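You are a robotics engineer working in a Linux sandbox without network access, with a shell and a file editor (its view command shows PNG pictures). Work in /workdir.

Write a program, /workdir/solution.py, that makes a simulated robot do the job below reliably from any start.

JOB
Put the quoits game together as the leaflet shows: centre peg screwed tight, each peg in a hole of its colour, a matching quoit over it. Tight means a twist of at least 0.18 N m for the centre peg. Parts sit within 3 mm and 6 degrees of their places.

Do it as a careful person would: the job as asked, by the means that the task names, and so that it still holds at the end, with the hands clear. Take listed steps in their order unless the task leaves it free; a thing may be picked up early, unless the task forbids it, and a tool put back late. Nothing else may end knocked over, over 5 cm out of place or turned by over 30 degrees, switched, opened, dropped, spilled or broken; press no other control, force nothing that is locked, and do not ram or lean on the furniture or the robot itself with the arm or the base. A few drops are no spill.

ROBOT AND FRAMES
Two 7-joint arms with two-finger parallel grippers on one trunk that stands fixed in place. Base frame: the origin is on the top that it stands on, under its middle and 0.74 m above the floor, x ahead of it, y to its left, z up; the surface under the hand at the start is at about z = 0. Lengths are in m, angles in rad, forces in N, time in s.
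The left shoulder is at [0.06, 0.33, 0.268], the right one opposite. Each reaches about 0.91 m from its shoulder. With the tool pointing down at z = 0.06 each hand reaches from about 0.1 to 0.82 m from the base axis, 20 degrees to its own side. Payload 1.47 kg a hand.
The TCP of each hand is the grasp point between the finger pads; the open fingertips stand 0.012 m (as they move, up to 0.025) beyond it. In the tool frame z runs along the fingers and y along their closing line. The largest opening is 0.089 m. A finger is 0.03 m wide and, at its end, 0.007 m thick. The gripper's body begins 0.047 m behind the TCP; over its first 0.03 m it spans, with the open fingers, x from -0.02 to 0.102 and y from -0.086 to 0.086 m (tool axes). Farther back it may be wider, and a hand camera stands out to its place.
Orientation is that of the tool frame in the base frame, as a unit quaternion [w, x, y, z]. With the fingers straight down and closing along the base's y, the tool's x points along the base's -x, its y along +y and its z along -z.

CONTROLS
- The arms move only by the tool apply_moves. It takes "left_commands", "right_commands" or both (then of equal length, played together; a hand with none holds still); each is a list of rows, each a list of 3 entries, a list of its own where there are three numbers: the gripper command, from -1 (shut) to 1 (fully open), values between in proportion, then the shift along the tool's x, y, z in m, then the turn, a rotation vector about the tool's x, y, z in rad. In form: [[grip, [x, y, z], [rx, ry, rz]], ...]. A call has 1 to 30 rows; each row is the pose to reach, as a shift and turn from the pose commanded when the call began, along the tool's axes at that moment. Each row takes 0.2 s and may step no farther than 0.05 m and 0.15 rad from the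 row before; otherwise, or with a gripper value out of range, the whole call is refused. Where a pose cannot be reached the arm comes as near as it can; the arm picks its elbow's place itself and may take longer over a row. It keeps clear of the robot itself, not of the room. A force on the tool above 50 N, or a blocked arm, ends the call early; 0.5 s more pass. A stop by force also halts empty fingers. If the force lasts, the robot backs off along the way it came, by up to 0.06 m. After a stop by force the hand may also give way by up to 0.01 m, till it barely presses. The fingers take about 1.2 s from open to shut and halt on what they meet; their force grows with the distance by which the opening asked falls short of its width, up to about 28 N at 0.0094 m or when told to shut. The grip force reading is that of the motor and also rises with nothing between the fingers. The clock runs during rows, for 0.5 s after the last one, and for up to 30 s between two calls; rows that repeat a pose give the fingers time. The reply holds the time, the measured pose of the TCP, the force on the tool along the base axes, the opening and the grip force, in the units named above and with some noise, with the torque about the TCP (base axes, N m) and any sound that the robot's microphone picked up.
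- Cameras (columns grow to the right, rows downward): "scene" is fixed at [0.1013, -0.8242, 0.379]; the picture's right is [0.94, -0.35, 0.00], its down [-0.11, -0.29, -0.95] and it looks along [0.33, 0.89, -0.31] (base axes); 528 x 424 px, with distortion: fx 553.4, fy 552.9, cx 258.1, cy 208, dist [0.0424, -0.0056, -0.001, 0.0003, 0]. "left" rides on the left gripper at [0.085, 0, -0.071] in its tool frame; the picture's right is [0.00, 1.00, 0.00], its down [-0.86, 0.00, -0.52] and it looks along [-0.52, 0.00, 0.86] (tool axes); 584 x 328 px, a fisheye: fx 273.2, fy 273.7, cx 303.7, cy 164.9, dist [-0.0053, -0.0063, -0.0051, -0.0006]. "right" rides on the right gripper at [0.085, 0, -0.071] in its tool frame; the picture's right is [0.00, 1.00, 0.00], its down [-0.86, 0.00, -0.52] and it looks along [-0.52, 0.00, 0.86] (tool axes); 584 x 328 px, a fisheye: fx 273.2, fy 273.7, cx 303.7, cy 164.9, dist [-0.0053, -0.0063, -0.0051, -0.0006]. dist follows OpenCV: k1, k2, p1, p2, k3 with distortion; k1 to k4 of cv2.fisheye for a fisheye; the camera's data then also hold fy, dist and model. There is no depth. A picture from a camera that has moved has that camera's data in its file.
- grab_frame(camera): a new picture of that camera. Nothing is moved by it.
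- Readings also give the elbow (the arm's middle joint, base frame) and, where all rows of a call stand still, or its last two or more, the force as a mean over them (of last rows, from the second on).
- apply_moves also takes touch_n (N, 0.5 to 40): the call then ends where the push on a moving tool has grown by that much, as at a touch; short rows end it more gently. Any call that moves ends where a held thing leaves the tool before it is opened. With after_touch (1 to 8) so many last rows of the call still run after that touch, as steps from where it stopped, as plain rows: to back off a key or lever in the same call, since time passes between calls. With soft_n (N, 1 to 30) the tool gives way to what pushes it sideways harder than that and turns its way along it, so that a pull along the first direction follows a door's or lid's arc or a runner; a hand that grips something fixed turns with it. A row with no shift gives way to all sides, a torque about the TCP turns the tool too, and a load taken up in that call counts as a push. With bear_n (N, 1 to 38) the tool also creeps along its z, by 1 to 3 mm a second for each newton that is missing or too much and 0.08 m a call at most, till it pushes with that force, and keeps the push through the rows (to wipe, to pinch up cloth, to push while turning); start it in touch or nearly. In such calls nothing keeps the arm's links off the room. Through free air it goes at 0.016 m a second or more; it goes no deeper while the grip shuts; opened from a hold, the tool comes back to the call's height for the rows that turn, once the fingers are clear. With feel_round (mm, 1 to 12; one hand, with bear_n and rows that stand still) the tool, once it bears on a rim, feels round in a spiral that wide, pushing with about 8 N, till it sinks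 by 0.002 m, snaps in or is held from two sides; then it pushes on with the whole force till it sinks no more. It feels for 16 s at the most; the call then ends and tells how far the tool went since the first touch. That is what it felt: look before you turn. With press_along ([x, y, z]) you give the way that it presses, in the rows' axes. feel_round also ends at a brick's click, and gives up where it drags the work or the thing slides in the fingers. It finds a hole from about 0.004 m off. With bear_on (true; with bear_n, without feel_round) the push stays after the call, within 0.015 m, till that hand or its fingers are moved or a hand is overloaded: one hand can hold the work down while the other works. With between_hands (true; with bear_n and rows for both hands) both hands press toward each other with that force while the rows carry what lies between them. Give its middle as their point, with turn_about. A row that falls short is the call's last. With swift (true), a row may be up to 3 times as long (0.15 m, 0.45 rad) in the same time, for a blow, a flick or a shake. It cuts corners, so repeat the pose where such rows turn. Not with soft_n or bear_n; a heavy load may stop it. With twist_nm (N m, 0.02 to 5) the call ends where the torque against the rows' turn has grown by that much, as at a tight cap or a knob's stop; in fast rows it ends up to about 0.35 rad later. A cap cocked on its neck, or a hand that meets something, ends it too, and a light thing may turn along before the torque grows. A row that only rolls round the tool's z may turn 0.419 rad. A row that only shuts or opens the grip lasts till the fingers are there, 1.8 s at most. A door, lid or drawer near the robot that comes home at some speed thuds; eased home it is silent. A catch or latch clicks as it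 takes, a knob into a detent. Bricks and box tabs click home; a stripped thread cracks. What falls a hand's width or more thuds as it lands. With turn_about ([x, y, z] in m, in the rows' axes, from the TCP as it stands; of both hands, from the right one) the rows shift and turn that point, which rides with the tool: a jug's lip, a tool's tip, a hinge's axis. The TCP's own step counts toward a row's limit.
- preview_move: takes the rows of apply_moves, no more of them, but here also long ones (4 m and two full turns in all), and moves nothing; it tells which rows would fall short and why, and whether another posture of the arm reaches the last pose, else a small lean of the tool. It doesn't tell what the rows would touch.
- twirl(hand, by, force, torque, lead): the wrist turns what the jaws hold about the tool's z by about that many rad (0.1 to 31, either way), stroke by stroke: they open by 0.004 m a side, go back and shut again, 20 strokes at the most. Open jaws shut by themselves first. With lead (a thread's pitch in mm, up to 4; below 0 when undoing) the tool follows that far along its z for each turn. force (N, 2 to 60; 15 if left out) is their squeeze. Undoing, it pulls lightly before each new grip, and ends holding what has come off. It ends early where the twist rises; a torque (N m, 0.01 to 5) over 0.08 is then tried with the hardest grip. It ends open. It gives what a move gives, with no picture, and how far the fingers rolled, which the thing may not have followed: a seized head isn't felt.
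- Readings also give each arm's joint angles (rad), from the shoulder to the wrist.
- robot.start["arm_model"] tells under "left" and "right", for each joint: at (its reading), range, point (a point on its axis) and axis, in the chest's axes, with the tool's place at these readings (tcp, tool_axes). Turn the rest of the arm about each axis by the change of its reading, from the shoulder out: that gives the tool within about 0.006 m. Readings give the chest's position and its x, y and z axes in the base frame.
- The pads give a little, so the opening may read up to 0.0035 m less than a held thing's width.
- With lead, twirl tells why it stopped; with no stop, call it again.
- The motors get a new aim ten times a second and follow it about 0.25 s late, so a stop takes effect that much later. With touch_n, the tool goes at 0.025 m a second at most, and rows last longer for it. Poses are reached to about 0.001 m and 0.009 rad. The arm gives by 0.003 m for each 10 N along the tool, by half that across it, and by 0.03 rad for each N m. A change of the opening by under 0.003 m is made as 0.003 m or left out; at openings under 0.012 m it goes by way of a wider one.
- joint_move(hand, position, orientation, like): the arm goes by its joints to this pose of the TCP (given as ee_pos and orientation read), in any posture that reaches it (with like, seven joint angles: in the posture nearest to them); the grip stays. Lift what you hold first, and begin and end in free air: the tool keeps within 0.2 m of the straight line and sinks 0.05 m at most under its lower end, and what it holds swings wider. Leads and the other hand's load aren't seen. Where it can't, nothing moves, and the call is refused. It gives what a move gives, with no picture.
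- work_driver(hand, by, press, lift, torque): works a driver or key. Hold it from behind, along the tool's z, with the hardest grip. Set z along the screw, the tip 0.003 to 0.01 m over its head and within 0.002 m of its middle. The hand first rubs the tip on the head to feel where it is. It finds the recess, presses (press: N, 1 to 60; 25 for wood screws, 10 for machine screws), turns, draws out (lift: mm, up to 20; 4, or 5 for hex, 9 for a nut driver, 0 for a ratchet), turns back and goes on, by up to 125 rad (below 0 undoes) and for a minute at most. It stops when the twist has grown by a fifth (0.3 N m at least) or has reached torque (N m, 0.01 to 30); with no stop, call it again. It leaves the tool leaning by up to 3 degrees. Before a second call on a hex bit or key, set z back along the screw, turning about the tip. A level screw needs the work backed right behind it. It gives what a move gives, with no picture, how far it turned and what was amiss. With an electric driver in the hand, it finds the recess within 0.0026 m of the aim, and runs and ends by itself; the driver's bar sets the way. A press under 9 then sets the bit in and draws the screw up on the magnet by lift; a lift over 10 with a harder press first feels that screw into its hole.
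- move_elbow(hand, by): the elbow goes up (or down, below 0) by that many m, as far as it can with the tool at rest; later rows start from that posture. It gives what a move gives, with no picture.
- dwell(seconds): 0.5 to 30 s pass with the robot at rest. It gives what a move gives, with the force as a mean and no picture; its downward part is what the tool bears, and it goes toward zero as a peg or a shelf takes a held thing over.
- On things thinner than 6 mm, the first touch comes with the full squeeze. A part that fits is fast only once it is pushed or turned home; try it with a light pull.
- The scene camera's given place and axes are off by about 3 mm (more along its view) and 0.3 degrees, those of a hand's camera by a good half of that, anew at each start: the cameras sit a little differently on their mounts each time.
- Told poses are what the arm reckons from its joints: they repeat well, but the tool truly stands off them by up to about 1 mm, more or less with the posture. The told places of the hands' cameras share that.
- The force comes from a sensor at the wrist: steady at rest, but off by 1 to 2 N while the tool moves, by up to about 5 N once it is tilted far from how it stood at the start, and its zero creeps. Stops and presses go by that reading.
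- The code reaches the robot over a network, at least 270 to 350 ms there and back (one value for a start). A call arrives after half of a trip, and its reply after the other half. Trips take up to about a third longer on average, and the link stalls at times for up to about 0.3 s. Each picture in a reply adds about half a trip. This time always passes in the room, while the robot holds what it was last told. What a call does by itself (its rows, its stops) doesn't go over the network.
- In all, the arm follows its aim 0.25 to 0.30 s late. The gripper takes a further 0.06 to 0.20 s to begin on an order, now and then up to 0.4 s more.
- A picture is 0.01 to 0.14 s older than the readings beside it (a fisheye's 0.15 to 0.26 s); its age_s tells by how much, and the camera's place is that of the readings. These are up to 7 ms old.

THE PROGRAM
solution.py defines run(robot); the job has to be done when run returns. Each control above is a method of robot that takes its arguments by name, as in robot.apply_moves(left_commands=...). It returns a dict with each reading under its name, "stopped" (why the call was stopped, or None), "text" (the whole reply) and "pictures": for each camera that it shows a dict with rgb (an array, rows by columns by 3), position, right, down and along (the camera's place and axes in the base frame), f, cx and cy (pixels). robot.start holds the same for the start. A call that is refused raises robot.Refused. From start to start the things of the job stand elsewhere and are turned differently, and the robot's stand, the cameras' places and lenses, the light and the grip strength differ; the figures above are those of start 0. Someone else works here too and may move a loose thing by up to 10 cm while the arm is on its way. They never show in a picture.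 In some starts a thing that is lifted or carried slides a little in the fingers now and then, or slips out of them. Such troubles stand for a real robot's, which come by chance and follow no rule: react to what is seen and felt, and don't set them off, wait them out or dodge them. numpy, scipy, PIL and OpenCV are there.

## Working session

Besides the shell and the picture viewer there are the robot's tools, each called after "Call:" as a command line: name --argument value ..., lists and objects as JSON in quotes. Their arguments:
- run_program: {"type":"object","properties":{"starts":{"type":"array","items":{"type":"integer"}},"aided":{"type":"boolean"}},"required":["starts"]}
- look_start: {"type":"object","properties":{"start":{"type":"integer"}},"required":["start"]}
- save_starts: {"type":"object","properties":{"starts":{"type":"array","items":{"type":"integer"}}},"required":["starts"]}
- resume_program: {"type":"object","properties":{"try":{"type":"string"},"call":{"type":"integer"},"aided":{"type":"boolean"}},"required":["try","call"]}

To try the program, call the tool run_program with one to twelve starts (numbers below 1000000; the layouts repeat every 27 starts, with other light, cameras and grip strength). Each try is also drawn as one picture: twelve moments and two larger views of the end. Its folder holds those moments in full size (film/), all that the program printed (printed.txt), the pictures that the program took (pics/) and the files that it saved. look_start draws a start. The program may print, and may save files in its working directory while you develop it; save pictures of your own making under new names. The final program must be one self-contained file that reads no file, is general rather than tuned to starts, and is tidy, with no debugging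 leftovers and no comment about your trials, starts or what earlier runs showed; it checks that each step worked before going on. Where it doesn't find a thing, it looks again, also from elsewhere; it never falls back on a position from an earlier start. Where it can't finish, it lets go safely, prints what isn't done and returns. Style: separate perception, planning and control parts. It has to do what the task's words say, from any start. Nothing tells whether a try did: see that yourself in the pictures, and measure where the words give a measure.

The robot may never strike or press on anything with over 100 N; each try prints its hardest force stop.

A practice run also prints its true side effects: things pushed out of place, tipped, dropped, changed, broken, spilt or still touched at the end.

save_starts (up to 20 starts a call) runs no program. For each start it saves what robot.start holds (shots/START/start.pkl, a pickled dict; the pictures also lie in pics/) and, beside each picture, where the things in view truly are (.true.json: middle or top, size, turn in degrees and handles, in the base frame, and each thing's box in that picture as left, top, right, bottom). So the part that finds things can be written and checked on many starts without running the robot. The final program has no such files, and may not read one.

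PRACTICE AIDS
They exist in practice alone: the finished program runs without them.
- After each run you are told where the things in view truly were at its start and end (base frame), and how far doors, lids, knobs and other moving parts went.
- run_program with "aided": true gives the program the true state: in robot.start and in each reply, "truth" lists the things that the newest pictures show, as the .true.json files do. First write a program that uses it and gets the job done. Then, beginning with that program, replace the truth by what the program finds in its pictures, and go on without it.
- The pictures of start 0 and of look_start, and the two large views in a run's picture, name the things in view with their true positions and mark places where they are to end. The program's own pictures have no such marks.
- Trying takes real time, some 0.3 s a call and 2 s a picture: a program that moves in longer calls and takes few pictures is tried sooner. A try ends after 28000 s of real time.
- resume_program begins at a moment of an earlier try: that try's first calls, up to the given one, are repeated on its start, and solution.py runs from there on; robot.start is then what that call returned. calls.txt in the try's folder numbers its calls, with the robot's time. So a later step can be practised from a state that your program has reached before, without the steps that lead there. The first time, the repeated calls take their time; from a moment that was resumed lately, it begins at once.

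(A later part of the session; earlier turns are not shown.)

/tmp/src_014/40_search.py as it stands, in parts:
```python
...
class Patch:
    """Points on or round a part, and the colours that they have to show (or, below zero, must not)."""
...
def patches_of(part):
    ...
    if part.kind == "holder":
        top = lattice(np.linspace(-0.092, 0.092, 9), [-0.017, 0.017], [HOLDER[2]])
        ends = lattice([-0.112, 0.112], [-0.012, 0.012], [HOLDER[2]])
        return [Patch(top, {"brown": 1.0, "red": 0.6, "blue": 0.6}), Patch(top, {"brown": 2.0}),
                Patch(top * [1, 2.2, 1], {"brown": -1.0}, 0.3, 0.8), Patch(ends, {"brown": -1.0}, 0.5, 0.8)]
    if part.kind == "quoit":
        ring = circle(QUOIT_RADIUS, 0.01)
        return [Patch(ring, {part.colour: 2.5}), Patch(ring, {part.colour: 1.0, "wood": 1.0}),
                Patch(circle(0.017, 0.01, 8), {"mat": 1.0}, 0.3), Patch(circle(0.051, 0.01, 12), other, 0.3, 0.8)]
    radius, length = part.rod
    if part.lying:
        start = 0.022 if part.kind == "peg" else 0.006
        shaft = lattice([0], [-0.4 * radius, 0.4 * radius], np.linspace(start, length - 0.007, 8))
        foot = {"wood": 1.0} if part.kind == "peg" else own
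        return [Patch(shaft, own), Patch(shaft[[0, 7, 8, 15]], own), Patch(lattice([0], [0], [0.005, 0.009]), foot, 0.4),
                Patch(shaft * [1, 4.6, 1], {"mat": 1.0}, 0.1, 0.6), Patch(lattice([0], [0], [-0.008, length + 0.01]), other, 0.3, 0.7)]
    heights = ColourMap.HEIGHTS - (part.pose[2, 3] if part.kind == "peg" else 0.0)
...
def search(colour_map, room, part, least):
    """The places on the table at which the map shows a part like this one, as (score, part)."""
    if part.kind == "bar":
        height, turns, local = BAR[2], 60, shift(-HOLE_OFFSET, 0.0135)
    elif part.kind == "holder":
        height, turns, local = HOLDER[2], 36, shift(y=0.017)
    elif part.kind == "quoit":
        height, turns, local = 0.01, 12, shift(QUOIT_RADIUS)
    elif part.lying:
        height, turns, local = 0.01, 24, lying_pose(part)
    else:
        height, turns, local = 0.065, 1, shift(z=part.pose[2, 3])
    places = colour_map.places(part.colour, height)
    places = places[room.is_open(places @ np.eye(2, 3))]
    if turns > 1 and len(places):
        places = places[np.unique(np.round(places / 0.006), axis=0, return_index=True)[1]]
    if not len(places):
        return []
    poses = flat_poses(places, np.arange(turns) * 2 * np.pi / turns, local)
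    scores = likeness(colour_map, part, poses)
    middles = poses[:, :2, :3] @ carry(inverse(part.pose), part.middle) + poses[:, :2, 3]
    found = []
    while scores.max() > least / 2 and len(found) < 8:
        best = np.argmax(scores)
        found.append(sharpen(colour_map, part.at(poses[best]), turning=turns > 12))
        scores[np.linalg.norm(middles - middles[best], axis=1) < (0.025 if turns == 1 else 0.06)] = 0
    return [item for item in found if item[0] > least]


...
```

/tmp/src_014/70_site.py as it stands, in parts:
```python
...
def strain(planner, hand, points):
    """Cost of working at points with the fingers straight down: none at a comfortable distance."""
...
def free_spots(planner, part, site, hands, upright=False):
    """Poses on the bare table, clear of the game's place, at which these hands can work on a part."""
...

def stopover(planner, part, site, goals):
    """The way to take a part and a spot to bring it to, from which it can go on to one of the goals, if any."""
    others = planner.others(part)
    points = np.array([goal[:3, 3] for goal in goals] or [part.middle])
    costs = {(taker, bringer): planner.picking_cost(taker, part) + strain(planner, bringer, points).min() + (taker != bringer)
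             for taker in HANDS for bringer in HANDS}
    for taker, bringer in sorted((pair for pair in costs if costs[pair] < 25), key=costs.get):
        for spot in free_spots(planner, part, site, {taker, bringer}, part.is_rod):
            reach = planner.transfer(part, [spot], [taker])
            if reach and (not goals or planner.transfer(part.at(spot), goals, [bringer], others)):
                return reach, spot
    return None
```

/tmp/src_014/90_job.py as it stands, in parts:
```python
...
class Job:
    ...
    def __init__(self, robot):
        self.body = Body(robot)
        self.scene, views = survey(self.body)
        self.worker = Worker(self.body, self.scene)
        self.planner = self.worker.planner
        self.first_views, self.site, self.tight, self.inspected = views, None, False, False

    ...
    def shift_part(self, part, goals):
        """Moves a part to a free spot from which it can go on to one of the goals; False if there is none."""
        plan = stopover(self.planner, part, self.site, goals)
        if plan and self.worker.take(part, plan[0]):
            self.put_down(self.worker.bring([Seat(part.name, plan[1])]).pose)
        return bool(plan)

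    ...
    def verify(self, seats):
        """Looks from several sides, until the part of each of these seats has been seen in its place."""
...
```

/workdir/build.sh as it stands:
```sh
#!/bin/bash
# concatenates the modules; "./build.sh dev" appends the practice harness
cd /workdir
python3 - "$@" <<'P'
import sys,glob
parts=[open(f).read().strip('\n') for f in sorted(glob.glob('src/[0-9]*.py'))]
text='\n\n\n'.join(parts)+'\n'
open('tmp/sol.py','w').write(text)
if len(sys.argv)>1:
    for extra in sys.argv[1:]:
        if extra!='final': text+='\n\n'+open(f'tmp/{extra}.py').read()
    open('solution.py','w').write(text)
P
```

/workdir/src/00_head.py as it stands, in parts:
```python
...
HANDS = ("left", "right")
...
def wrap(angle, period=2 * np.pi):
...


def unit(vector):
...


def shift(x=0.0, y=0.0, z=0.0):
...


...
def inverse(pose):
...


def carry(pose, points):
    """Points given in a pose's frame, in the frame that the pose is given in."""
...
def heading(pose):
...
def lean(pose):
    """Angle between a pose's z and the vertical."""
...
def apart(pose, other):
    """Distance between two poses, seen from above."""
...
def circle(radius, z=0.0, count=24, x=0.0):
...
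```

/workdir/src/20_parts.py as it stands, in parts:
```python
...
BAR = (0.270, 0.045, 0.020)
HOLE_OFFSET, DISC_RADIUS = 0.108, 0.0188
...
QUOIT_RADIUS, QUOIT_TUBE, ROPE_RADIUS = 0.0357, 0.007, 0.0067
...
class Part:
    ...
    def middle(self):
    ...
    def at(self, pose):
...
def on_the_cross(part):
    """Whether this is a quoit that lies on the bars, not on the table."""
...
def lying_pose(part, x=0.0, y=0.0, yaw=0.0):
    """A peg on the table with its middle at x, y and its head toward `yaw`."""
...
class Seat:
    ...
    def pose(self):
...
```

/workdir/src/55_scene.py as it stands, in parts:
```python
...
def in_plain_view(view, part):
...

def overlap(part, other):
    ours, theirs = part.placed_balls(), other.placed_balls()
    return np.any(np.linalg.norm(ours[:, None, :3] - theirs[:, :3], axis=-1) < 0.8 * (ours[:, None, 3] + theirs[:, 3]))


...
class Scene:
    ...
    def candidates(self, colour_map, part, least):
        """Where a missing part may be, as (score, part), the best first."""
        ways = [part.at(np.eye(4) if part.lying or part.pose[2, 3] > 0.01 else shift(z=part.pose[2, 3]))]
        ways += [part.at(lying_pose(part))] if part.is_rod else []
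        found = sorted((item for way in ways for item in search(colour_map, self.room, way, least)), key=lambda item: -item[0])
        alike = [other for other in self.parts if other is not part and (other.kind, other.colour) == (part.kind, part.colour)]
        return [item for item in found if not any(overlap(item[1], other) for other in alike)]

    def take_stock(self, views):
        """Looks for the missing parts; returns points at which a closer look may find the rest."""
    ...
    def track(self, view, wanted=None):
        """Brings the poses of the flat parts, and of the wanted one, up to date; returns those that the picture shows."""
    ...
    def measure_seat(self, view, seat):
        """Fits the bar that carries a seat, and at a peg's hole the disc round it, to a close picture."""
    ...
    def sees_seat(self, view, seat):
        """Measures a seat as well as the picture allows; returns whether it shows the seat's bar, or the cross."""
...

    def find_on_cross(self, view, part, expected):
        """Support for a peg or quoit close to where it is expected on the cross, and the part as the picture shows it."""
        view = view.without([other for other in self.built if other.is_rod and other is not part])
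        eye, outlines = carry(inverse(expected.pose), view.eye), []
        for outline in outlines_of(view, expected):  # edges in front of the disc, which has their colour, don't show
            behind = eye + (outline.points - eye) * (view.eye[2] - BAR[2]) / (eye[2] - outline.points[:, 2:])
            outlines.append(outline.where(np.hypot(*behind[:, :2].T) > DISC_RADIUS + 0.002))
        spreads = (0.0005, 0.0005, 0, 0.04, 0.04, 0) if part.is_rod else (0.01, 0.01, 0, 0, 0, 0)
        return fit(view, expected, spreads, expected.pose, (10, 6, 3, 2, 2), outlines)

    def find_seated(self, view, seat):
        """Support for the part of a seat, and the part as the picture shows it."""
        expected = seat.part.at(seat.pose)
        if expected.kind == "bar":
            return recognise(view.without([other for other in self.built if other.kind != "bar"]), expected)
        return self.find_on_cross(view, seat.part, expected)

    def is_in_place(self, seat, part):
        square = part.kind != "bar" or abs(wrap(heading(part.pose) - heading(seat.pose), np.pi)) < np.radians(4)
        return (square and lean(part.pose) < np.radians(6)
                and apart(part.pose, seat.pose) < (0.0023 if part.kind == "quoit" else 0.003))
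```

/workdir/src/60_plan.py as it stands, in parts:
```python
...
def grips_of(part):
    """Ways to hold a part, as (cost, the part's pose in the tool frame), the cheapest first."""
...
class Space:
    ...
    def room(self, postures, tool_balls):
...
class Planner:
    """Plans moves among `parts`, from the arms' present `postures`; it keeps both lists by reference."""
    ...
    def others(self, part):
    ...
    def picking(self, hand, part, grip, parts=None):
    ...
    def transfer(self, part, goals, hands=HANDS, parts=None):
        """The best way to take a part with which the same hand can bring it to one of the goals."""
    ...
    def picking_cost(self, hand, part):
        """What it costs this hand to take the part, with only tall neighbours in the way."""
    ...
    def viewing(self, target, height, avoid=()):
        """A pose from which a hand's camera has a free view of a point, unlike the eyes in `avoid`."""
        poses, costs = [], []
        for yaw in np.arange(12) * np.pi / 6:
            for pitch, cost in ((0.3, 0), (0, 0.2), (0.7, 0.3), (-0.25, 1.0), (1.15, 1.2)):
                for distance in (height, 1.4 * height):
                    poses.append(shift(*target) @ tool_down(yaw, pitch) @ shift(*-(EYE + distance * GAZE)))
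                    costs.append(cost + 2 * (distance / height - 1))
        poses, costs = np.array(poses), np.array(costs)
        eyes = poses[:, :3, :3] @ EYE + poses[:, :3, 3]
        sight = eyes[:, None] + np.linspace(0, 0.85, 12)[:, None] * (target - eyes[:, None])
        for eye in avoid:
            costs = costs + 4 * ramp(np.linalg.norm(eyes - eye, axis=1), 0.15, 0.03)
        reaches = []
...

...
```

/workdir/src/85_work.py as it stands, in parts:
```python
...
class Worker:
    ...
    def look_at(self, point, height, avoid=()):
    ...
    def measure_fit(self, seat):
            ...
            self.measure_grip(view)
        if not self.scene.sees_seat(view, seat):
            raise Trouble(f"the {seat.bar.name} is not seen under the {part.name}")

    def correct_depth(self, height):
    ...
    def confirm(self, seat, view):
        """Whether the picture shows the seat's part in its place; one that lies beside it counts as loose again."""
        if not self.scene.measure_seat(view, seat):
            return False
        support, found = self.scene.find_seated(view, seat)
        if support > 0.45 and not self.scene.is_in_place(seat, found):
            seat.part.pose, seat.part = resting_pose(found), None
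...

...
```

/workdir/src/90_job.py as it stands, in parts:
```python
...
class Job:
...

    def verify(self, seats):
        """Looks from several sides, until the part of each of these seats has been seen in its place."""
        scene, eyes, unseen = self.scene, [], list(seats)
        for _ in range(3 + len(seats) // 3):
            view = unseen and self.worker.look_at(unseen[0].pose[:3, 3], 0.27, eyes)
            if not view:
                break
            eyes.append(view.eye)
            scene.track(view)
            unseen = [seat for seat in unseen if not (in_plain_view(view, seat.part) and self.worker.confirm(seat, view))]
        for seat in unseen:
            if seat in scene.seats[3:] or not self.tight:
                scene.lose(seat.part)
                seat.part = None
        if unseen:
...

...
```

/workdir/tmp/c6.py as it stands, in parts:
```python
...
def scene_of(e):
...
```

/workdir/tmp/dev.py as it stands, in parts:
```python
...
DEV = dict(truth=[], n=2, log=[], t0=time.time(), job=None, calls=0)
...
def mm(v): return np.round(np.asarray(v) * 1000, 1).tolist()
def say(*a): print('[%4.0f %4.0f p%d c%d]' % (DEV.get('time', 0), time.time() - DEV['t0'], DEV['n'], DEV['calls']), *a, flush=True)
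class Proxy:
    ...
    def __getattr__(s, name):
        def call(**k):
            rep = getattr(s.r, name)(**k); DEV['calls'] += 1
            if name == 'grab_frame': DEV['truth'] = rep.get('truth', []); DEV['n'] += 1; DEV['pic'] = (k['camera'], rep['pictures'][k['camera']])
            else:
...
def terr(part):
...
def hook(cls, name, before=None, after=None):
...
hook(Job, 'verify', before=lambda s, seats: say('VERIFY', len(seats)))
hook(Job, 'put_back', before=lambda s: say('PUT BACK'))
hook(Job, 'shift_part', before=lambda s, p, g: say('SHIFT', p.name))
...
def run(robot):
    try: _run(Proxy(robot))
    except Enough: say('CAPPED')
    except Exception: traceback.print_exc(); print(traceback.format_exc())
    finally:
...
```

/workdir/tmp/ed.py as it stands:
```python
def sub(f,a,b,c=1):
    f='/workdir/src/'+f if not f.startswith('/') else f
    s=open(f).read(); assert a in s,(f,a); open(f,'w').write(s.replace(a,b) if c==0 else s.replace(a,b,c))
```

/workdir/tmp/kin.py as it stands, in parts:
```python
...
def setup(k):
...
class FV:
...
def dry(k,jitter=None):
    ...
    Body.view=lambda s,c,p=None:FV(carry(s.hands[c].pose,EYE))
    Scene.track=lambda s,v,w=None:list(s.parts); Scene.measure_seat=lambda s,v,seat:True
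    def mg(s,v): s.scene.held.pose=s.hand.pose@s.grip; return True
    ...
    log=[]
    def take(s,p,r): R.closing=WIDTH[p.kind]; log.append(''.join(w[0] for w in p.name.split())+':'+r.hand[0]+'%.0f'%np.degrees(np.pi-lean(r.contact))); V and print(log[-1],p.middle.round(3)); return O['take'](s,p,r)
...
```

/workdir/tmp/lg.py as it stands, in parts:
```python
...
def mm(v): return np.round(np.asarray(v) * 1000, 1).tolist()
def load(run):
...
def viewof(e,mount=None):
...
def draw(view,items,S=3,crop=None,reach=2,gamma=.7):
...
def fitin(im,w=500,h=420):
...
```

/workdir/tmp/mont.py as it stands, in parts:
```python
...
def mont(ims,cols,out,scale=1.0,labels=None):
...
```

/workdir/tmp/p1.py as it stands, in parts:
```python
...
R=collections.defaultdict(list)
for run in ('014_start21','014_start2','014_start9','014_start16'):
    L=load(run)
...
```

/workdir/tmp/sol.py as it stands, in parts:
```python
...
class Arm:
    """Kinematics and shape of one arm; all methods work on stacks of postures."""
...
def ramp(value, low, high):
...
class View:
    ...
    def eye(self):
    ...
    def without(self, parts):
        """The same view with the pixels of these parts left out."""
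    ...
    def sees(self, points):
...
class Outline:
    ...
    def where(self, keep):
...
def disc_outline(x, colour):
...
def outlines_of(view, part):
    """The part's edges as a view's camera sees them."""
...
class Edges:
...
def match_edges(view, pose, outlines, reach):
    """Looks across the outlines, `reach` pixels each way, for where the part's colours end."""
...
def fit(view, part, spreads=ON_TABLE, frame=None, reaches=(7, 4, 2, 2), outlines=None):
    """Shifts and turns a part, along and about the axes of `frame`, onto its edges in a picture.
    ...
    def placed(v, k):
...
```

```bash
cd /workdir/tmp && python3 - <<'E'
from ed import sub
sub('40_search.py','''                Patch(circle(0.017, 0.01, 8), {"mat": 1.0}, 0.3), Patch(circle(0.051, 0.01, 12), other, 0.3, 0.8)]''','''                Patch(circle(0.017, 0.01, 8), {"mat": -1.0 if on_the_cross(part) else 1.0}, 0.3, 0.6),
                Patch(circle(0.051, 0.01, 12), other, 0.3, 0.8)]''')
sub('40_search.py','height, turns, local = 0.01, 12, shift(QUOIT_RADIUS)','height, turns, local = part.pose[2, 3] + 0.007, 12, shift(QUOIT_RADIUS, 0, part.pose[2, 3])')
sub('55_scene.py','''        ways += [part.at(lying_pose(part))] if part.is_rod else []
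        found = sorted((item for way in ways for item in search(colour_map, self.room, way, least)), key=lambda item: -item[0])
        alike = [other for other in self.parts if other is not part and (other.kind, other.colour) == (part.kind, part.colour)]
        return [item for item in found if not any(overlap(item[1], other) for other in alike)]''','''        ways += [part.at(lying_pose(part))] if part.is_rod else []
        ways += [part.at(shift(z=BAR[2]))] if part.kind == "quoit" and self.upper in self.built else []
        found = sorted((item for way in ways for item in search(colour_map, self.room, way, least)), key=lambda item: -item[0])
        alike = [other for other in self.parts if other is not part and (other.kind, other.colour) == (part.kind, part.colour)]
        return [(score, candidate) for score, candidate in found if not any(overlap(candidate, other) for other in alike)
                and (not on_the_cross(candidate) or apart(candidate.pose, self.lower.pose) < BAR[0] / 2)]''')
E
cd ..; ./build.sh; cd tmp; cat > p2.py <<'E'
from lg import *
from c6 import scene_of,terr,short
for run in ('014_start21','014_start2','014_start9','014_start16'):
    L=load(run); R={}
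    for n,e in L.items():
        if not e['parts'] or (run=='014_start16' and n>72): continue
        Q=[t for t in e['truth'] if 'quoit' in t['name'] and abs(t['centre'][2]-.027)<.0015 and t['tilt']<3]
        if not Q: continue
        v=viewof(e); sc=scene_of(e); v=v.without([sc.held] if sc.held else [])
        for k,seat in enumerate(sc.seats[7:]):
            if not any(np.hypot(*(np.array(t['centre'][:2])-seat.pose[:2,3]))<.01 for t in Q): continue
            if sc.held and apart(sc.held.pose,seat.pose)<.02: continue
            if not seat.part: seat.part=Part('quoit',seat.bar.colour,seat.pose); sc.parts.append(seat.part)
            if not in_plain_view(v,seat.part) or not sc.measure_seat(v,seat): continue
            s,f=sc.find_seated(v,seat); d=v.eye-seat.part.middle
            off=(inverse(seat.pose)@f.pose)[:2,3]*np.sign(seat.local[0,3])
            R.setdefault(k,[]).append((round(np.degrees(np.arctan2(np.hypot(*d[:2]),d[2]))),n,round(np.linalg.norm(d),2),round(s,2),mm(off)))
    for k,v in R.items():
        v.sort(); print(run,k); print('   '+' '.join('%d°#%d/%.2f/s%.2f%s'%x[:4].__add__((str(x[4]).replace(' ',''),)) for x in v[:9]))
E
python3 p2.py
```

```text
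014_start21 1
   6°#92/0.27/s0.58[0.9,0.1] 6°#104/0.27/s0.59[1.3,0.6] 8°#55/0.24/s0.53[1.0,0.5] 24°#81/0.29/s0.62[2.2,1.3] 26°#79/0.26/s0.60[0.6,-0.2] 27°#107/0.30/s0.57[0.3,0.4] 28°#89/0.30/s0.50[-0.4,0.3] 29°#94/0.31/s0.62[0.6,-0.7] 35°#105/0.33/s0.59[-0.2,1.0]
014_start21 2
   4°#94/0.27/s0.59[1.2,0.8] 5°#80/0.27/s0.62[1.0,0.9] 8°#60/0.24/s0.66[0.7,1.7] 9°#79/0.24/s0.49[1.9,0.9] 24°#107/0.29/s0.69[0.4,1.0] 25°#92/0.30/s0.62[0.5,1.1] 34°#91/0.32/s0.55[0.4,-0.4] 34°#95/0.32/s0.52[0.4,-0.7] 34°#104/0.32/s0.57[0.6,0.8]
014_start21 0
   8°#91/0.27/s0.64[-0.9,-0.2] 8°#95/0.27/s0.65[-1.2,-0.2] 9°#65/0.24/s0.57[-2.5,-0.0] 17°#107/0.28/s0.55[-2.4,-0.1] 25°#89/0.30/s0.52[-2.5,-0.2] 29°#80/0.31/s0.55[-2.1,0.8] 30°#75/0.27/s0.58[-2.9,-0.7] 30°#78/0.27/s0.54[-3.0,-0.4] 34°#69/0.32/s0.59[-0.8,-1.5]
014_start21 3
   7°#89/0.27/s0.57[0.3,0.4] 8°#78/0.24/s0.58[0.1,-0.6] 9°#105/0.27/s0.68[0.2,0.5] 21°#107/0.29/s0.68[-0.2,0.5] 31°#92/0.31/s0.71[-0.6,-0.6] 34°#91/0.32/s0.48[-0.3,2.9] 34°#95/0.32/s0.43[-0.4,2.4] 40°#79/0.31/s0.63[-2.4,0.5] 40°#80/0.35/s0.55[-2.8,0.5]
014_start2 3
   4°#79/0.27/s0.57[-1.9,1.3] 4°#83/0.27/s0.59[-2.3,1.3] 4°#94/0.27/s0.54[-1.8,1.6] 8°#51/0.24/s0.48[-1.5,-0.0] 8°#78/0.24/s0.47[-0.7,-0.7] 24°#77/0.26/s0.61[-3.1,1.2] 32°#65/0.28/s0.53[-3.5,-0.1] 33°#62/0.28/s0.54[-3.4,-0.0] 33°#93/0.32/s0.48[-3.3,2.2]
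014_start2 0
   8°#65/0.24/s0.60[0.9,0.6] 16°#80/0.28/s0.59[0.3,-0.2] 16°#95/0.28/s0.61[0.5,-0.6] 18°#84/0.28/s0.60[0.1,-0.6] 28°#70/0.27/s0.53[0.1,-0.3] 28°#77/0.27/s0.63[0.8,-0.5] 30°#78/0.27/s0.49[0.3,1.0] 32°#94/0.32/s0.50[0.8,0.6] 33°#79/0.32/s0.53[-0.6,1.3]
014_start2 2
   9°#70/0.24/s0.67[-1.2,0.4] 22°#84/0.29/s0.41[0.4,0.3] 26°#77/0.26/s0.62[-1.1,-0.4] 28°#86/0.41/s0.56[0.5,-1.3] 31°#80/0.32/s0.44[-1.9,1.5] 31°#95/0.31/s0.41[-1.8,1.5] 34°#72/0.29/s0.53[-1.0,-0.7] 34°#76/0.28/s0.57[-1.3,-0.4] 37°#93/0.34/s0.44[0.2,0.8]
014_start2 1
   8°#76/0.24/s0.59[-0.8,0.0] 10°#93/0.27/s0.57[0.1,-0.6] 21°#77/0.25/s0.53[-0.5,-0.4] 29°#83/0.31/s0.52[-0.7,-1.1] 31°#79/0.31/s0.48[-1.0,-1.1] 31°#94/0.31/s0.51[-0.9,-1.4] 41°#84/0.36/s0.58[1.7,-0.4]
014_start9 1
   9°#63/0.24/s0.52[-0.4,-0.2] 22°#79/0.26/s0.49[-1.5,-0.3] 35°#75/0.29/s0.55[-3.4,-1.7] 35°#78/0.29/s0.61[-3.2,-1.4] 37°#65/0.30/s0.53[-3.4,0.5] 37°#68/0.30/s0.62[-3.3,0.8] 43°#64/0.30/s0.46[-0.5,0.4] 43°#70/0.32/s0.48[-0.5,0.3] 43°#73/0.32/s0.59[-1.4,0.1]
014_start9 3
   9°#68/0.24/s0.46[-1.5,0.5] 22°#79/0.26/s0.57[-0.5,0.8] 29°#70/0.27/s0.56[-1.1,1.1] 29°#73/0.27/s0.52[-1.1,2.2] 40°#75/0.31/s0.54[0.2,0.1] 40°#78/0.31/s0.54[1.1,0.3] 42°#71/0.19/s0.58[-0.9,2.1] 44°#72/0.18/s0.58[-0.6,1.1] 54°#76/0.25/s0.53[-1.7,0.3]
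014_start9 0
   8°#73/0.24/s0.67[-1.3,-0.3] 27°#75/0.27/s0.53[-0.9,0.6] 27°#78/0.27/s0.53[-1.6,0.3] 27°#79/0.27/s0.53[-0.3,-0.5] 39°#76/0.19/s0.53[-2.1,0.9] 42°#77/0.18/s0.51[-2.2,1.1]
014_start9 2
   9°#78/0.24/s0.70[-0.8,0.1] 27°#79/0.27/s0.55[-1.4,-0.4]
014_start16 1
   8°#60/0.24/s0.51[0.4,-0.8] 28°#67/0.27/s0.51[-0.2,1.1] 28°#70/0.27/s0.52[-0.6,0.9] 30°#62/0.27/s0.48[-0.9,-1.7] 30°#65/0.27/s0.48[-0.9,-1.6] 37°#72/0.30/s0.56[-2.1,-0.5] 41°#68/0.19/s0.46[-0.4,1.1] 44°#63/0.20/s0.51[-0.7,-1.7] 44°#69/0.18/s0.52[-0.3,1.1]
014_start16 3
   9°#65/0.24/s0.65[0.2,-0.3] 41°#70/0.31/s0.55[2.3,-0.8] 42°#67/0.31/s0.54[2.2,-0.8] 56°#68/0.25/s0.56[0.2,0.6]
014_start16 2
   8°#70/0.24/s0.69[-1.9,1.0] 30°#72/0.27/s0.52[-1.9,1.4]
```

```bash
cd /workdir/tmp && python3 - <<'E'
from ed import sub
s=open('../src/55_scene.py').read()
a=s.index('    def find_on_cross('); b=s.index('    def find_seated(')
s=s[:a]+'''    def find_on_cross(self, view, part, expected):
        """Support for a peg or quoit close to where it is expected on the cross, and the part as the picture shows it."""
        view = view.without([other for other in self.built if other.is_rod and other is not part])
        outlines = [outline.where(~self.lost_against_bars(view, carry(expected.pose, outline.points), outline.colours))
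                    for outline in outlines_of(view, expected)]
        spreads = (0.0005, 0.0005, 0, 0.04, 0.04, 0) if part.is_rod else (0.01, 0.01, 0, 0, 0, 0)
        return fit(view, expected, spreads, expected.pose, (10, 6, 3, 2, 2), outlines)

    def lost_against_bars(self, view, points, colours):
        """Which points of an outline lie in front of wood or of a disc that has the outline's own colour."""
        behind = view.eye + (points - view.eye) * (view.eye[2] - BAR[2]) / (view.eye[2] - points[:, 2:])
        x, y, _ = np.abs([carry(inverse(bar.pose), behind) for bar in (self.lower, self.upper)]).transpose(2, 0, 1)
        if "wood" in colours:
            return np.any((x < BAR[0] / 2 + 0.002) & (y < BAR[1] / 2 + 0.002), axis=0)
        return np.any(np.hypot(x - HOLE_OFFSET, y) < DISC_RADIUS + 0.002, axis=0)

'''+s[b:]
open('../src/55_scene.py','w').write(s)
E
cd ..; ./build.sh; cd tmp; python3 p2.py | head -22
```

```text
014_start21 1
   6°#92/0.27/s0.70[1.0,0.1] 6°#104/0.27/s0.75[1.3,0.6] 8°#55/0.24/s0.70[1.1,0.5] 24°#81/0.29/s0.87[2.2,1.3] 26°#79/0.26/s0.75[0.6,-0.1] 27°#107/0.30/s0.72[0.4,0.4] 28°#89/0.30/s0.71[-0.4,0.3] 29°#94/0.31/s0.82[0.6,-0.7] 35°#105/0.33/s0.77[-0.3,1.1]
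014_start21 2
   4°#94/0.27/s0.74[1.2,0.8] 5°#80/0.27/s0.75[0.9,0.9] 8°#60/0.24/s0.72[0.7,1.7] 9°#79/0.24/s0.67[1.9,0.8] 24°#107/0.29/s0.82[0.4,1.0] 25°#92/0.30/s0.79[0.6,1.0] 34°#91/0.32/s0.76[0.4,-0.4] 34°#95/0.32/s0.69[0.4,-0.7] 34°#104/0.32/s0.76[0.6,1.0]
014_start21 0
   8°#91/0.27/s0.79[-0.9,-0.2] 8°#95/0.27/s0.78[-1.1,-0.2] 9°#65/0.24/s0.75[-2.6,-0.1] 17°#107/0.28/s0.67[-2.4,-0.1] 25°#89/0.30/s0.71[-2.3,-0.4] 29°#80/0.31/s0.74[-1.9,0.7] 30°#75/0.27/s0.71[-2.9,-0.6] 30°#78/0.27/s0.69[-2.7,-0.4] 34°#69/0.32/s0.91[-0.7,-1.5]
014_start21 3
   7°#89/0.27/s0.65[0.2,0.4] 8°#78/0.24/s0.70[0.1,-0.6] 9°#105/0.27/s0.78[0.2,0.5] 21°#107/0.29/s0.80[-0.2,0.4] 31°#92/0.31/s0.73[-0.6,-0.6] 34°#91/0.32/s0.80[-0.9,2.3] 34°#95/0.32/s0.65[-0.8,2.2] 40°#79/0.31/s0.69[-2.4,0.5] 40°#80/0.35/s0.59[-2.7,0.6]
014_start2 3
   4°#79/0.27/s0.75[-2.0,1.3] 4°#83/0.27/s0.79[-2.2,1.3] 4°#94/0.27/s0.72[-1.8,1.6] 8°#51/0.24/s0.69[-1.5,-0.0] 8°#78/0.24/s0.67[-0.8,-0.7] 24°#77/0.26/s0.78[-3.0,1.3] 32°#65/0.28/s0.65[-3.6,-0.1] 33°#62/0.28/s0.64[-3.5,-0.1] 33°#93/0.32/s0.71[-3.3,2.2]
014_start2 0
   8°#65/0.24/s0.72[0.8,0.6] 16°#80/0.28/s0.75[0.5,-0.3] 16°#95/0.28/s0.73[0.6,-0.7] 18°#84/0.28/s0.75[0.1,-0.7] 28°#70/0.27/s0.69[0.1,-0.3] 28°#77/0.27/s0.75[0.8,-0.4] 30°#78/0.27/s0.63[0.4,1.0] 32°#94/0.32/s0.60[0.1,1.0] 33°#79/0.32/s0.58[-0.6,1.3]
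014_start2 2
   9°#70/0.24/s0.74[-1.3,0.4] 22°#84/0.29/s0.62[-1.1,0.8] 26°#77/0.26/s0.75[-1.1,-0.4] 28°#86/0.41/s0.79[0.5,-1.4] 31°#80/0.32/s0.67[-1.9,1.5] 31°#95/0.31/s0.59[-1.8,1.5] 34°#72/0.29/s0.66[-1.0,-0.7] 34°#76/0.28/s0.73[-1.2,-0.4] 37°#93/0.34/s0.64[-1.5,-0.6]
014_start2 1
   8°#76/0.24/s0.72[-0.7,-0.0] 10°#93/0.27/s0.71[0.1,-0.6] 21°#77/0.25/s0.72[-0.5,-0.4] 29°#83/0.31/s0.66[-0.8,-1.3] 31°#79/0.31/s0.65[-1.0,-1.1] 31°#94/0.31/s0.68[-0.9,-1.4] 41°#84/0.36/s0.82[-1.8,1.2]
014_start9 1
   9°#63/0.24/s0.66[-0.4,-0.2] 22°#79/0.26/s0.61[-1.4,-0.3] 35°#75/0.29/s0.71[-3.4,-1.7] 35°#78/0.29/s0.73[-3.2,-1.5] 37°#65/0.30/s0.70[-3.4,0.5] 37°#68/0.30/s0.77[-3.3,0.8] 43°#64/0.30/s0.66[-0.3,0.1] 43°#70/0.32/s0.65[-2.9,-0.9] 43°#73/0.32/s0.74[-2.0,0.1]
014_start9 3
   9°#68/0.24/s0.56[-1.4,0.4] 22°#79/0.26/s0.68[-0.5,0.7] 29°#70/0.27/s0.77[-1.1,1.1] 29°#73/0.27/s0.72[-1.1,2.1] 40°#75/0.31/s0.60[0.3,0.1] 40°#78/0.31/s0.58[1.2,0.3] 42°#71/0.19/s0.74[-1.0,2.2] 44°#72/0.18/s0.76[-0.7,1.3] 54°#76/0.25/s0.61[-1.7,0.3]
014_start9 0
   8°#73/0.24/s0.73[-1.2,-0.3] 27°#75/0.27/s0.70[-0.8,0.6] 27°#78/0.27/s0.70[-1.6,0.4] 27°#79/0.27/s0.65[-0.3,-0.5] 39°#76/0.19/s0.70[-2.1,0.9] 42°#77/0.18/s0.66[-2.2,1.1]
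```

```bash
cd /workdir/tmp && cat > p3.py <<'E'
from lg import *
from c6 import scene_of,terr,short
ims=[]
for run,n,k in (('014_start2',79,3),('014_start2',51,3),('014_start2',77,3),('014_start21',92,1),('014_start21',91,0),('014_start21',65,0)):
    e=load(run)[n]; v=viewof(e); sc=scene_of(e); seat=sc.seats[7+k]
    if not seat.part: seat.part=Part('quoit',seat.bar.colour,seat.pose); sc.parts.append(seat.part)
    sc.measure_seat(v,seat); s,f=sc.find_seated(v,seat)
    vv=v.without([o for o in sc.built if o.is_rod])
    ol=[o.where(~sc.lost_against_bars(v,carry(f.pose,o.points),o.colours)) for o in outlines_of(vv,f)]
    ed=match_edges(vv,f.pose,ol,2); e2=match_edges(vv,seat.bar.pose,[disc_outline(seat.local[0,3],seat.bar.colour)],2)
    ims.append(fitin(draw(v,[(ed,f.pose),(e2,seat.bar.pose)],6,8),420,420))
mont(ims,3,'a.jpg')
E
python3 p3.py
```

```text
(no output)
```

View /workdir/tmp/a.jpg

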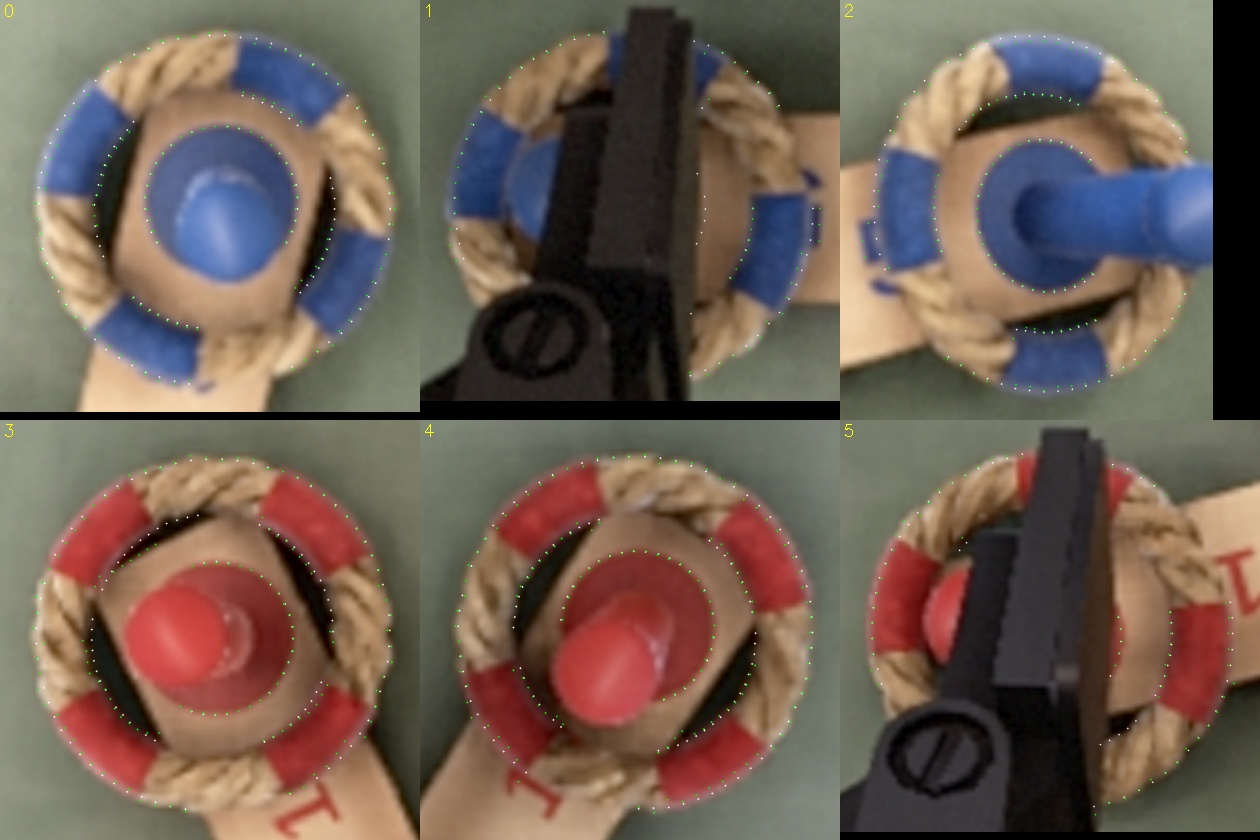

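```bash
cd /workdir/tmp && python3 - <<'E'
from ed import sub
s=open('../src/55_scene.py').read()
a=s.index('    def is_in_place')
s=s[:a].rstrip()+'\n'
s=s.replace('''def overlap(part, other):''','''def is_in_place(view, seat, found):
    """Whether a part sits as it should. Only a free view from above tells a quoit's place exactly."""
    tolerance = 0.003
    if found.kind == "quoit":
        slant = np.arccos(unit(view.eye - found.middle)[2])
        hidden = 1 - view.sees(carry(seat.pose, circle(DISC_RADIUS))).mean()
        tolerance = 0.0023 + 0.003 * max(ramp(slant, 0.25, 0.6), ramp(hidden, 0.3, 0.7))
    square = found.kind != "bar" or abs(wrap(heading(found.pose) - heading(seat.pose), np.pi)) < np.radians(4)
    return square and lean(found.pose) < np.radians(6) and apart(found.pose, seat.pose) < tolerance


def overlap(part, other):''')
open('../src/55_scene.py','w').write(s)
sub('85_work.py','not self.scene.is_in_place(seat, found)','not is_in_place(view, seat, found)')
sub('85_work.py','''        if not self.scene.measure_seat(view, seat):
            return False
        support, found''','''        if not self.scene.sees_seat(view, seat):
            return False
        support, found''')
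sub('60_plan.py','''            for pitch, cost in ((0.3, 0), (0, 0.2), (0.7, 0.3), (-0.25, 1.0), (1.15, 1.2)):''','''            for pitch, cost in ((0.35, 0), (0.15, 0.6), (0.55, 0.6), (0, 1.3), (0.75, 1.4), (-0.25, 2.2), (1.15, 2.4)):''')
s=open('../src/90_job.py').read()
a=s.index('    def verify('); b=s.index('        for seat in unseen:\n            if seat in scene.seats[3:]')
s=s[:a]+'''    def verify(self, seats):
        """Looks until the part of each of these seats has been seen in its place; each quoit gets a look of its own."""
        scene, unseen = self.scene, list(seats)
        for seat in reversed(seats):
            eyes = []
            while seat in unseen and len(eyes) < 3:
                view = self.worker.look_at(seat.pose[:3, 3], 0.27, eyes)
                if not view:
                    break
                eyes.append(view.eye)
                scene.track(view)
                shown = [other for other in unseen if other is seat or other.part.kind != "quoit" and in_plain_view(view, other.part)]
                unseen = [other for other in unseen if other not in shown or not self.worker.confirm(other, view)]
'''+s[b:]
open('../src/90_job.py','w').write(s)
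E
cd ..; sed -i 's/^    Scene.track=lambda s,v,w=None:list(s.parts); /    Scene.track=lambda s,v,w=None:list(s.parts); Scene.sees_seat=lambda s,v,seat:True; /' tmp/kin.py; ./build.sh; (python3 tmp/kin.py 4 0 1 3 6 7 8 11 12 14 15 > /tmp/k_a.txt 2>&1 &  python3 tmp/kin.py 13 17 18 19 20 22 23 24 25 26 > /tmp/k_b.txt 2>&1; wait); cut -c1-230 /tmp/k_a.txt /tmp/k_b.txt
```

```text
4 cpu 236 legs 198 travel 33 parks [78, 78] site [ 0.35 -0.07] lb:l0* ub:r0 rq:l50* bq:r50* bq:r50* bq:r50* bq:r50* bq:r50* bq:r50* bq:r50* bq:r50* bq:r50* bq:r50* bq:r50* bq:r50* bq:r50* bq:r50* bq:r50* bq:r50* bq:r50* bq:r50* bq
0 cpu 27 legs 72 travel 60 parks [78, 78] site [ 0.52 -0.4 ] lb:r0* ub:r0 cp:r35* cp:r0 bp:r0 rp:r0 rp:r18 bp:r18 rq:r50 bq:r50 rq:r50 bq:r50 ok
1 cpu 23 legs 57 travel 48 parks [78, 78] site [0.5  0.57] lb:l0* ub:l22 cp:l45* cp:l0 bp:l0 rp:l0 rp:l0 bp:l0 bq:l50 rq:l50 rq:l50 bq:l50 ok
3 cpu 32 legs 65 travel 67 parks [78, 78] site [0.22 0.05] ub:l0* lb:l0* ub:r0 cp:r45* cp:l0 rp:l0 bp:l0 rp:r0 bp:r0 rq:r50 bq:r50 rq:r50 bq:r50 ok
6 cpu 20 legs 60 travel 52 parks [78, 78] site [ 0.42 -0.03] lb:r0* ub:l22 cp:l45* cp:l0 bp:l0 rp:l0 bp:l0 rp:l0 rq:l50 bq:l50 bq:r50 rq:r50 ok
7 cpu 23 legs 55 travel 53 parks [78, 78] site [0.42 0.67] lb:l22* ub:l22 cp:l45* cp:l0 bp:l0 rp:l0 rp:l18 bp:l18 bq:l50 rq:l50 rq:l50 bq:l50 ok
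8 cpu 21 legs 81 travel 67 parks [25, 78] site [0.3  0.12] lb:r0* ub:l22 cp:l35* cp:l0 bp:r0 bp:r0 rp:l0 rp:r0 rq:r50 bq:r50 rq:r50 bq:r50 ok
11 cpu 15 legs 68 travel 56 parks [9, 78] site [ 0.55 -0.15] lb:r0* ub:l0 cp:r45* cp:r0 bp:r0 bp:r0 rp:l0 rp:r0 rq:l50 bq:l50 rq:r50 bq:r50 ok
12 cpu 24 legs 72 travel 63 parks [78, 23] site [ 0.27 -0.  ] rq:r50* lb:r0* ub:l22 cp:l45* cp:l0 bp:l0 rp:l0 bp:l0 rp:l0 bq:l50 bq:l50 rq:r50 rq:l50 ok
14 cpu 24 legs 58 travel 52 parks [78, 78] site [0.12 0.77] lb:l0* ub:l40 cp:l55* cp:l0 bp:l0 rp:l0 rp:l0 bp:l0 bq:l50 bq:l50 rq:l50 rq:l50 ok
15 cpu 34 legs 71 travel 71 parks [58, 58] site [0.37 0.62] lb:l22* ub:l22 cp:r0* cp:l0 bp:l18 rp:l18 rp:l18 bp:l18 rq:l50 rq:l50 bq:l50 bq:l50 ok
13 cpu 146 legs 191 travel 24 parks [61, 61] site [0.45 0.65] lb:l22* ub:l22 bq:r50* bq:r50* bq:r50* bq:r50* bq:r50* bq:r50* bq:r50* bq:r50* bq:r50* bq:r50* bq:r50* bq:r50* bq:r50* bq:r50* bq:r50* bq:r50* bq:r50* bq:r50* bq:r50* b
17 cpu 30 legs 70 travel 65 parks [78, 25] site [ 0.27 -0.17] lb:l0* ub:l22 cp:l35* cp:l0 bp:l0 rp:l0 bp:l0 rp:l0 rq:l50 bq:l50 rq:l50 bq:r50 ok
18 cpu 18 legs 55 travel 42 parks [78, 25] site [0.47 0.22] lb:r0* ub:l0 cp:l45* cp:l0 bp:l0 rp:l0 rp:l0 bp:l0 rq:r50 bq:l50 rq:r50 bq:r50 ok
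19 cpu 23 legs 60 travel 49 parks [78, 78] site [0.4  0.08] lb:l0* ub:l0 cp:l45* cp:l0 rp:l0 rp:l0 bp:l0 bp:r0 rq:r50 bq:r50 rq:r50 bq:r50 ok
20 cpu 20 legs 57 travel 57 parks [78, 23] site [0.45 0.25] lb:r0* ub:l0 cp:l0* cp:l0 rp:l0 bp:l0 rp:l0 bp:l0 rq:r50 bq:l50 bq:l50 rq:l50 ok
22 cpu 26 legs 80 travel 64 parks [78, 78] site [ 0.32 -0.05] rq:l50* lb:l22* ub:l22 cp:r45* cp:r0 bp:l0 rp:l0 rp:l0 bp:l0 rq:l50 bq:l50 bq:r50 rq:l50 ok
23 cpu 30 legs 63 travel 57 parks [78, 78] site [0.35 0.02] bq:r50* lb:r0* ub:l22 cp:l0* cp:l0 bp:l0 rp:l0 rp:l0 bp:l0 rq:l50 bq:l50 bq:l50 rq:r50 ok
24 cpu 20 legs 56 travel 53 parks [78, 25] site [ 0.27 -0.  ] lb:r0* ub:l0 cp:l45* cp:l0 rp:l0 bp:l0 rp:l0 bp:l0 bq:r50 rq:r50 rq:r50 bq:l50 ok
25 cpu 24 legs 71 travel 62 parks [78, 78] site [ 0.32 -0.03] rq:r50* lb:r0* ub:l0 cp:r45* cp:r0 bp:r0 rp:r0 rp:r18 bp:l0 bq:l50 rq:l50 bq:l50 rq:l50 ok
26 cpu 32 legs 73 travel 62 parks [78, 78] site [0.3  0.07] lb:r0* ub:l22 cp:r45* cp:r0 bp:l0 rp:l0 rp:l0 bp:l0 bq:l50 rq:l50 bq:r50 rq:r50 ok
```

```bash
cd /workdir/tmp && cat > k3.py <<'E'
import sys; sys.argv=sys.argv[:1]+sys.argv[1:]
from kin import *
k=int(sys.argv[1]); st,room,parts=setup(k); arms={h:Arm(st,h) for h in HANDS}
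print('table',room.table[:2,3].round(2),np.degrees(heading(room.table)).round(),'leaflet',room.leaflet[:2,3].round(2),np.degrees(heading(room.leaflet)).round())
for p in parts: print(p.name,p.middle.round(3),np.degrees(np.arctan2(p.pose[1,2],p.pose[0,2])).round() if p.lying else '')
pl=Planner(arms,room,parts,{h:np.array(st[h+'_joint angles']) for h in HANDS}); cp=[p for p in parts if p.kind=='centre peg'][0]
for h in HANDS:
    for c,g in grips_of(cp):
        r=pl.picking(h,cp,g); r2=pl.picking(h,cp,g,[]); print(h,c,r and round(r.cost,1),r2 and round(r2.cost,1))
E
python3 k3.py 4; python3 k3.py 13; python3 -c "
from mont import mont; import cv2
mont([cv2.imread(f'../shots/{k}/pics/000_scene.png') for k in (4,13)],2,'a.jpg')"
```

```text
table [ 0.33 -0.1 ] -90.0 leaflet [ 0.63 -0.1 ] -83.0
lower bar [0.439 0.131 0.01 ] 
upper bar [0.189 0.264 0.01 ] 
blue peg [0.306 0.2   0.055] 
blue quoit [ 0.306 -0.348  0.01 ] 
red peg [0.311 0.15  0.055] 
red quoit [ 0.127 -0.627  0.01 ] 
red peg [0.315 0.1   0.055] 
red quoit [ 0.108 -0.179  0.01 ] 
blue peg [0.32  0.051 0.055] 
blue quoit [ 0.396 -0.55   0.01 ] 
centre peg [ 0.149 -0.061  0.014] 152.0
holder [0.313 0.125 0.01 ] 
left 0 None None
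left 0.3 None None
left 0.6 None None
left 1 None None
left 1 None None
left 1.5 0.7 0.7
right 0 None None
right 0.3 None None
right 0.6 None None
right 1 None None
right 1 None None
right 1.5 0.9 0.9
table [0.27 0.26] -90.0 leaflet [0.57 0.26] -88.0
lower bar [0.304 0.255 0.01 ] 
upper bar [0.092 0.481 0.01 ] 
blue peg [0.348 0.541 0.055] 
blue quoit [0.264 0.112 0.01 ] 
red peg [0.334 0.493 0.055] 
red quoit [ 0.166 -0.061  0.01 ] 
red peg [0.32  0.444 0.055] 
red quoit [ 0.373 -0.093  0.01 ] 
blue peg [0.306 0.396 0.055] 
blue quoit [ 0.275 -0.265  0.01 ] 
centre peg [0.087 0.08  0.014] -168.0
holder [0.327 0.468 0.01 ] 
left 0 None None
left 0.3 None None
left 0.6 None None
left 1 None None
left 1 None None
left 1.5 2.2 2.2
right 0 None None
right 0.3 None None
right 0.6 None None
right 1 None None
right 1 None None
right 1.5 1.3 1.3
```

View /workdir/tmp/a.jpg

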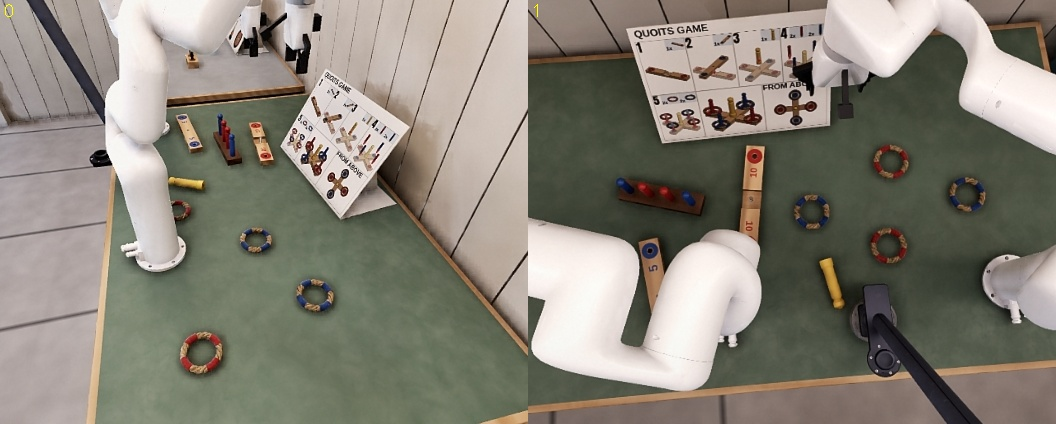

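```bash
cd /workdir/tmp && python3 - <<'E'
from ed import sub
s=open('../src/70_site.py').read()
a=s.index('def stopover(')
s=s[:a]+'''def stopover(planner, part, site, goals):
    """The way to take a part and a spot to bring it to, from which it can go on to one of the goals, if any.

    A peg is stood up there; if it lies too awkwardly for that, it is laid where this can be done next.
    """
    def goes_on(placed, hand):
        if placed.lying:
            return planner.picking(hand, placed, grips_of(placed)[0][1], planner.others(part))
        return not goals or planner.transfer(placed, goals, [hand], planner.others(part))

    points = np.array([goal[:3, 3] for goal in goals] or [part.middle])
    costs = {(taker, bringer): planner.picking_cost(taker, part) + strain(planner, bringer, points).min() + (taker != bringer)
             for taker in HANDS for bringer in HANDS}
    for upright in (True, False) if part.lying else (part.is_rod,):
        for taker, bringer in sorted((pair for pair in costs if costs[pair] < 25), key=costs.get):
            for spot in free_spots(planner, part, site, {taker, bringer}, upright):
                reach = planner.transfer(part, [spot], [taker])
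                if reach and goes_on(part.at(spot), bringer):
                    return reach, spot
    return None
'''
open('../src/70_site.py','w').write(s)
sub('90_job.py','''        plan = stopover(self.planner, part, self.site, goals)
        if plan and self.worker.take(part, plan[0]):
''','''        plan = self.shifted.count(part) < 5 and stopover(self.planner, part, self.site, goals)
        if plan and self.worker.take(part, plan[0]):
            self.shifted.append(part)
''')
sub('90_job.py','''        self.first_views, self.site, self.tight, self.inspected = views, None, False, False''','''        self.first_views, self.site, self.shifted = views, None, []
        self.tight = self.inspected = False''')
E
cd ..; ./build.sh; (python3 tmp/kin.py 4  > /tmp/k_a.txt 2>&1 &  python3 tmp/kin.py 13 > /tmp/k_b.txt 2>&1; wait); cut -c1-230 /tmp/k_a.txt /tmp/k_b.txt; grep -n "def sees_seat\|find_seated\|measure_seat" tmp/dev.py | cut -c1-80
```

```text
4 cpu 28 legs 78 travel 68 parks [78, 78] site [ 0.35 -0.07] lb:l0* ub:r0 cp:l35* cp:l45* cp:l0 rp:l0 bp:l0 bp:r0 rp:l0 bq:r50 rq:r50 bq:r50 rq:l50 ok
13 cpu 32 legs 62 travel 61 parks [61, 61] site [0.45 0.65] lb:l22* ub:l22 cp:l35* cp:l45* cp:l0 bp:l0 rp:l0 rp:l0 bp:l0 rq:l50 bq:l50 rq:l50 bq:l50 ok
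51:hook(Scene, 'measure_seat', after=lambda s, r, v, seat: say('  seat', r, terr
52:hook(Scene, 'find_seated', after=lambda s, r, v, seat: say('  seated', seat.n
```

```bash
cd /workdir && python3 - <<'E'
s=open('tmp/dev.py').read()
s=s.replace("""def say(*a): print('[%4.0f %4.0f p%d c%d]' % (DEV.get('time', 0), time.time() - DEV['t0'], DEV['n'], DEV['calls']), *a, flush=True)""",
"""import builtins
DIAG = open('diag.txt', 'w')
def say(*a): builtins.print('[%4.0f p%d c%d]' % (DEV.get('time', 0), DEV['n'], DEV['calls']), *a, file=DIAG, flush=True)
def print(*a): builtins.print('[%d]' % DEV.get('time', 0), *a); say(*a)""")
s=s.replace("""            rep = getattr(s.r, name)(**k); DEV['calls'] += 1
""","""            try: rep = getattr(s.r, name)(**k)
            except s.Refused as e: say('   REFUSED', name, str(e)[:80]); raise
            DEV['calls'] += 1
""")
s=s.replace("except Enough: say('CAPPED')","except Enough: print('CAPPED')").replace("except Exception: traceback.print_exc(); print(traceback.format_exc())","except Exception: print(traceback.format_exc())")
s=s.replace("hook(Job, 'put_back'","hook(Scene, 'find_moved', after=lambda s, r, v, p, d: r[0] and print('MOVED', p.name, mm(r[1].middle - p.middle), terr(r[1])))\nhook(Job, 'put_back'")
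open('tmp/dev.py','w').write(s)
E
./build.sh dev && python3 -c "import ast;ast.parse(open('solution.py').read())" && rm -rf /tmp/src_016; cp -r src /tmp/src_016
```

```text
(no output)
```

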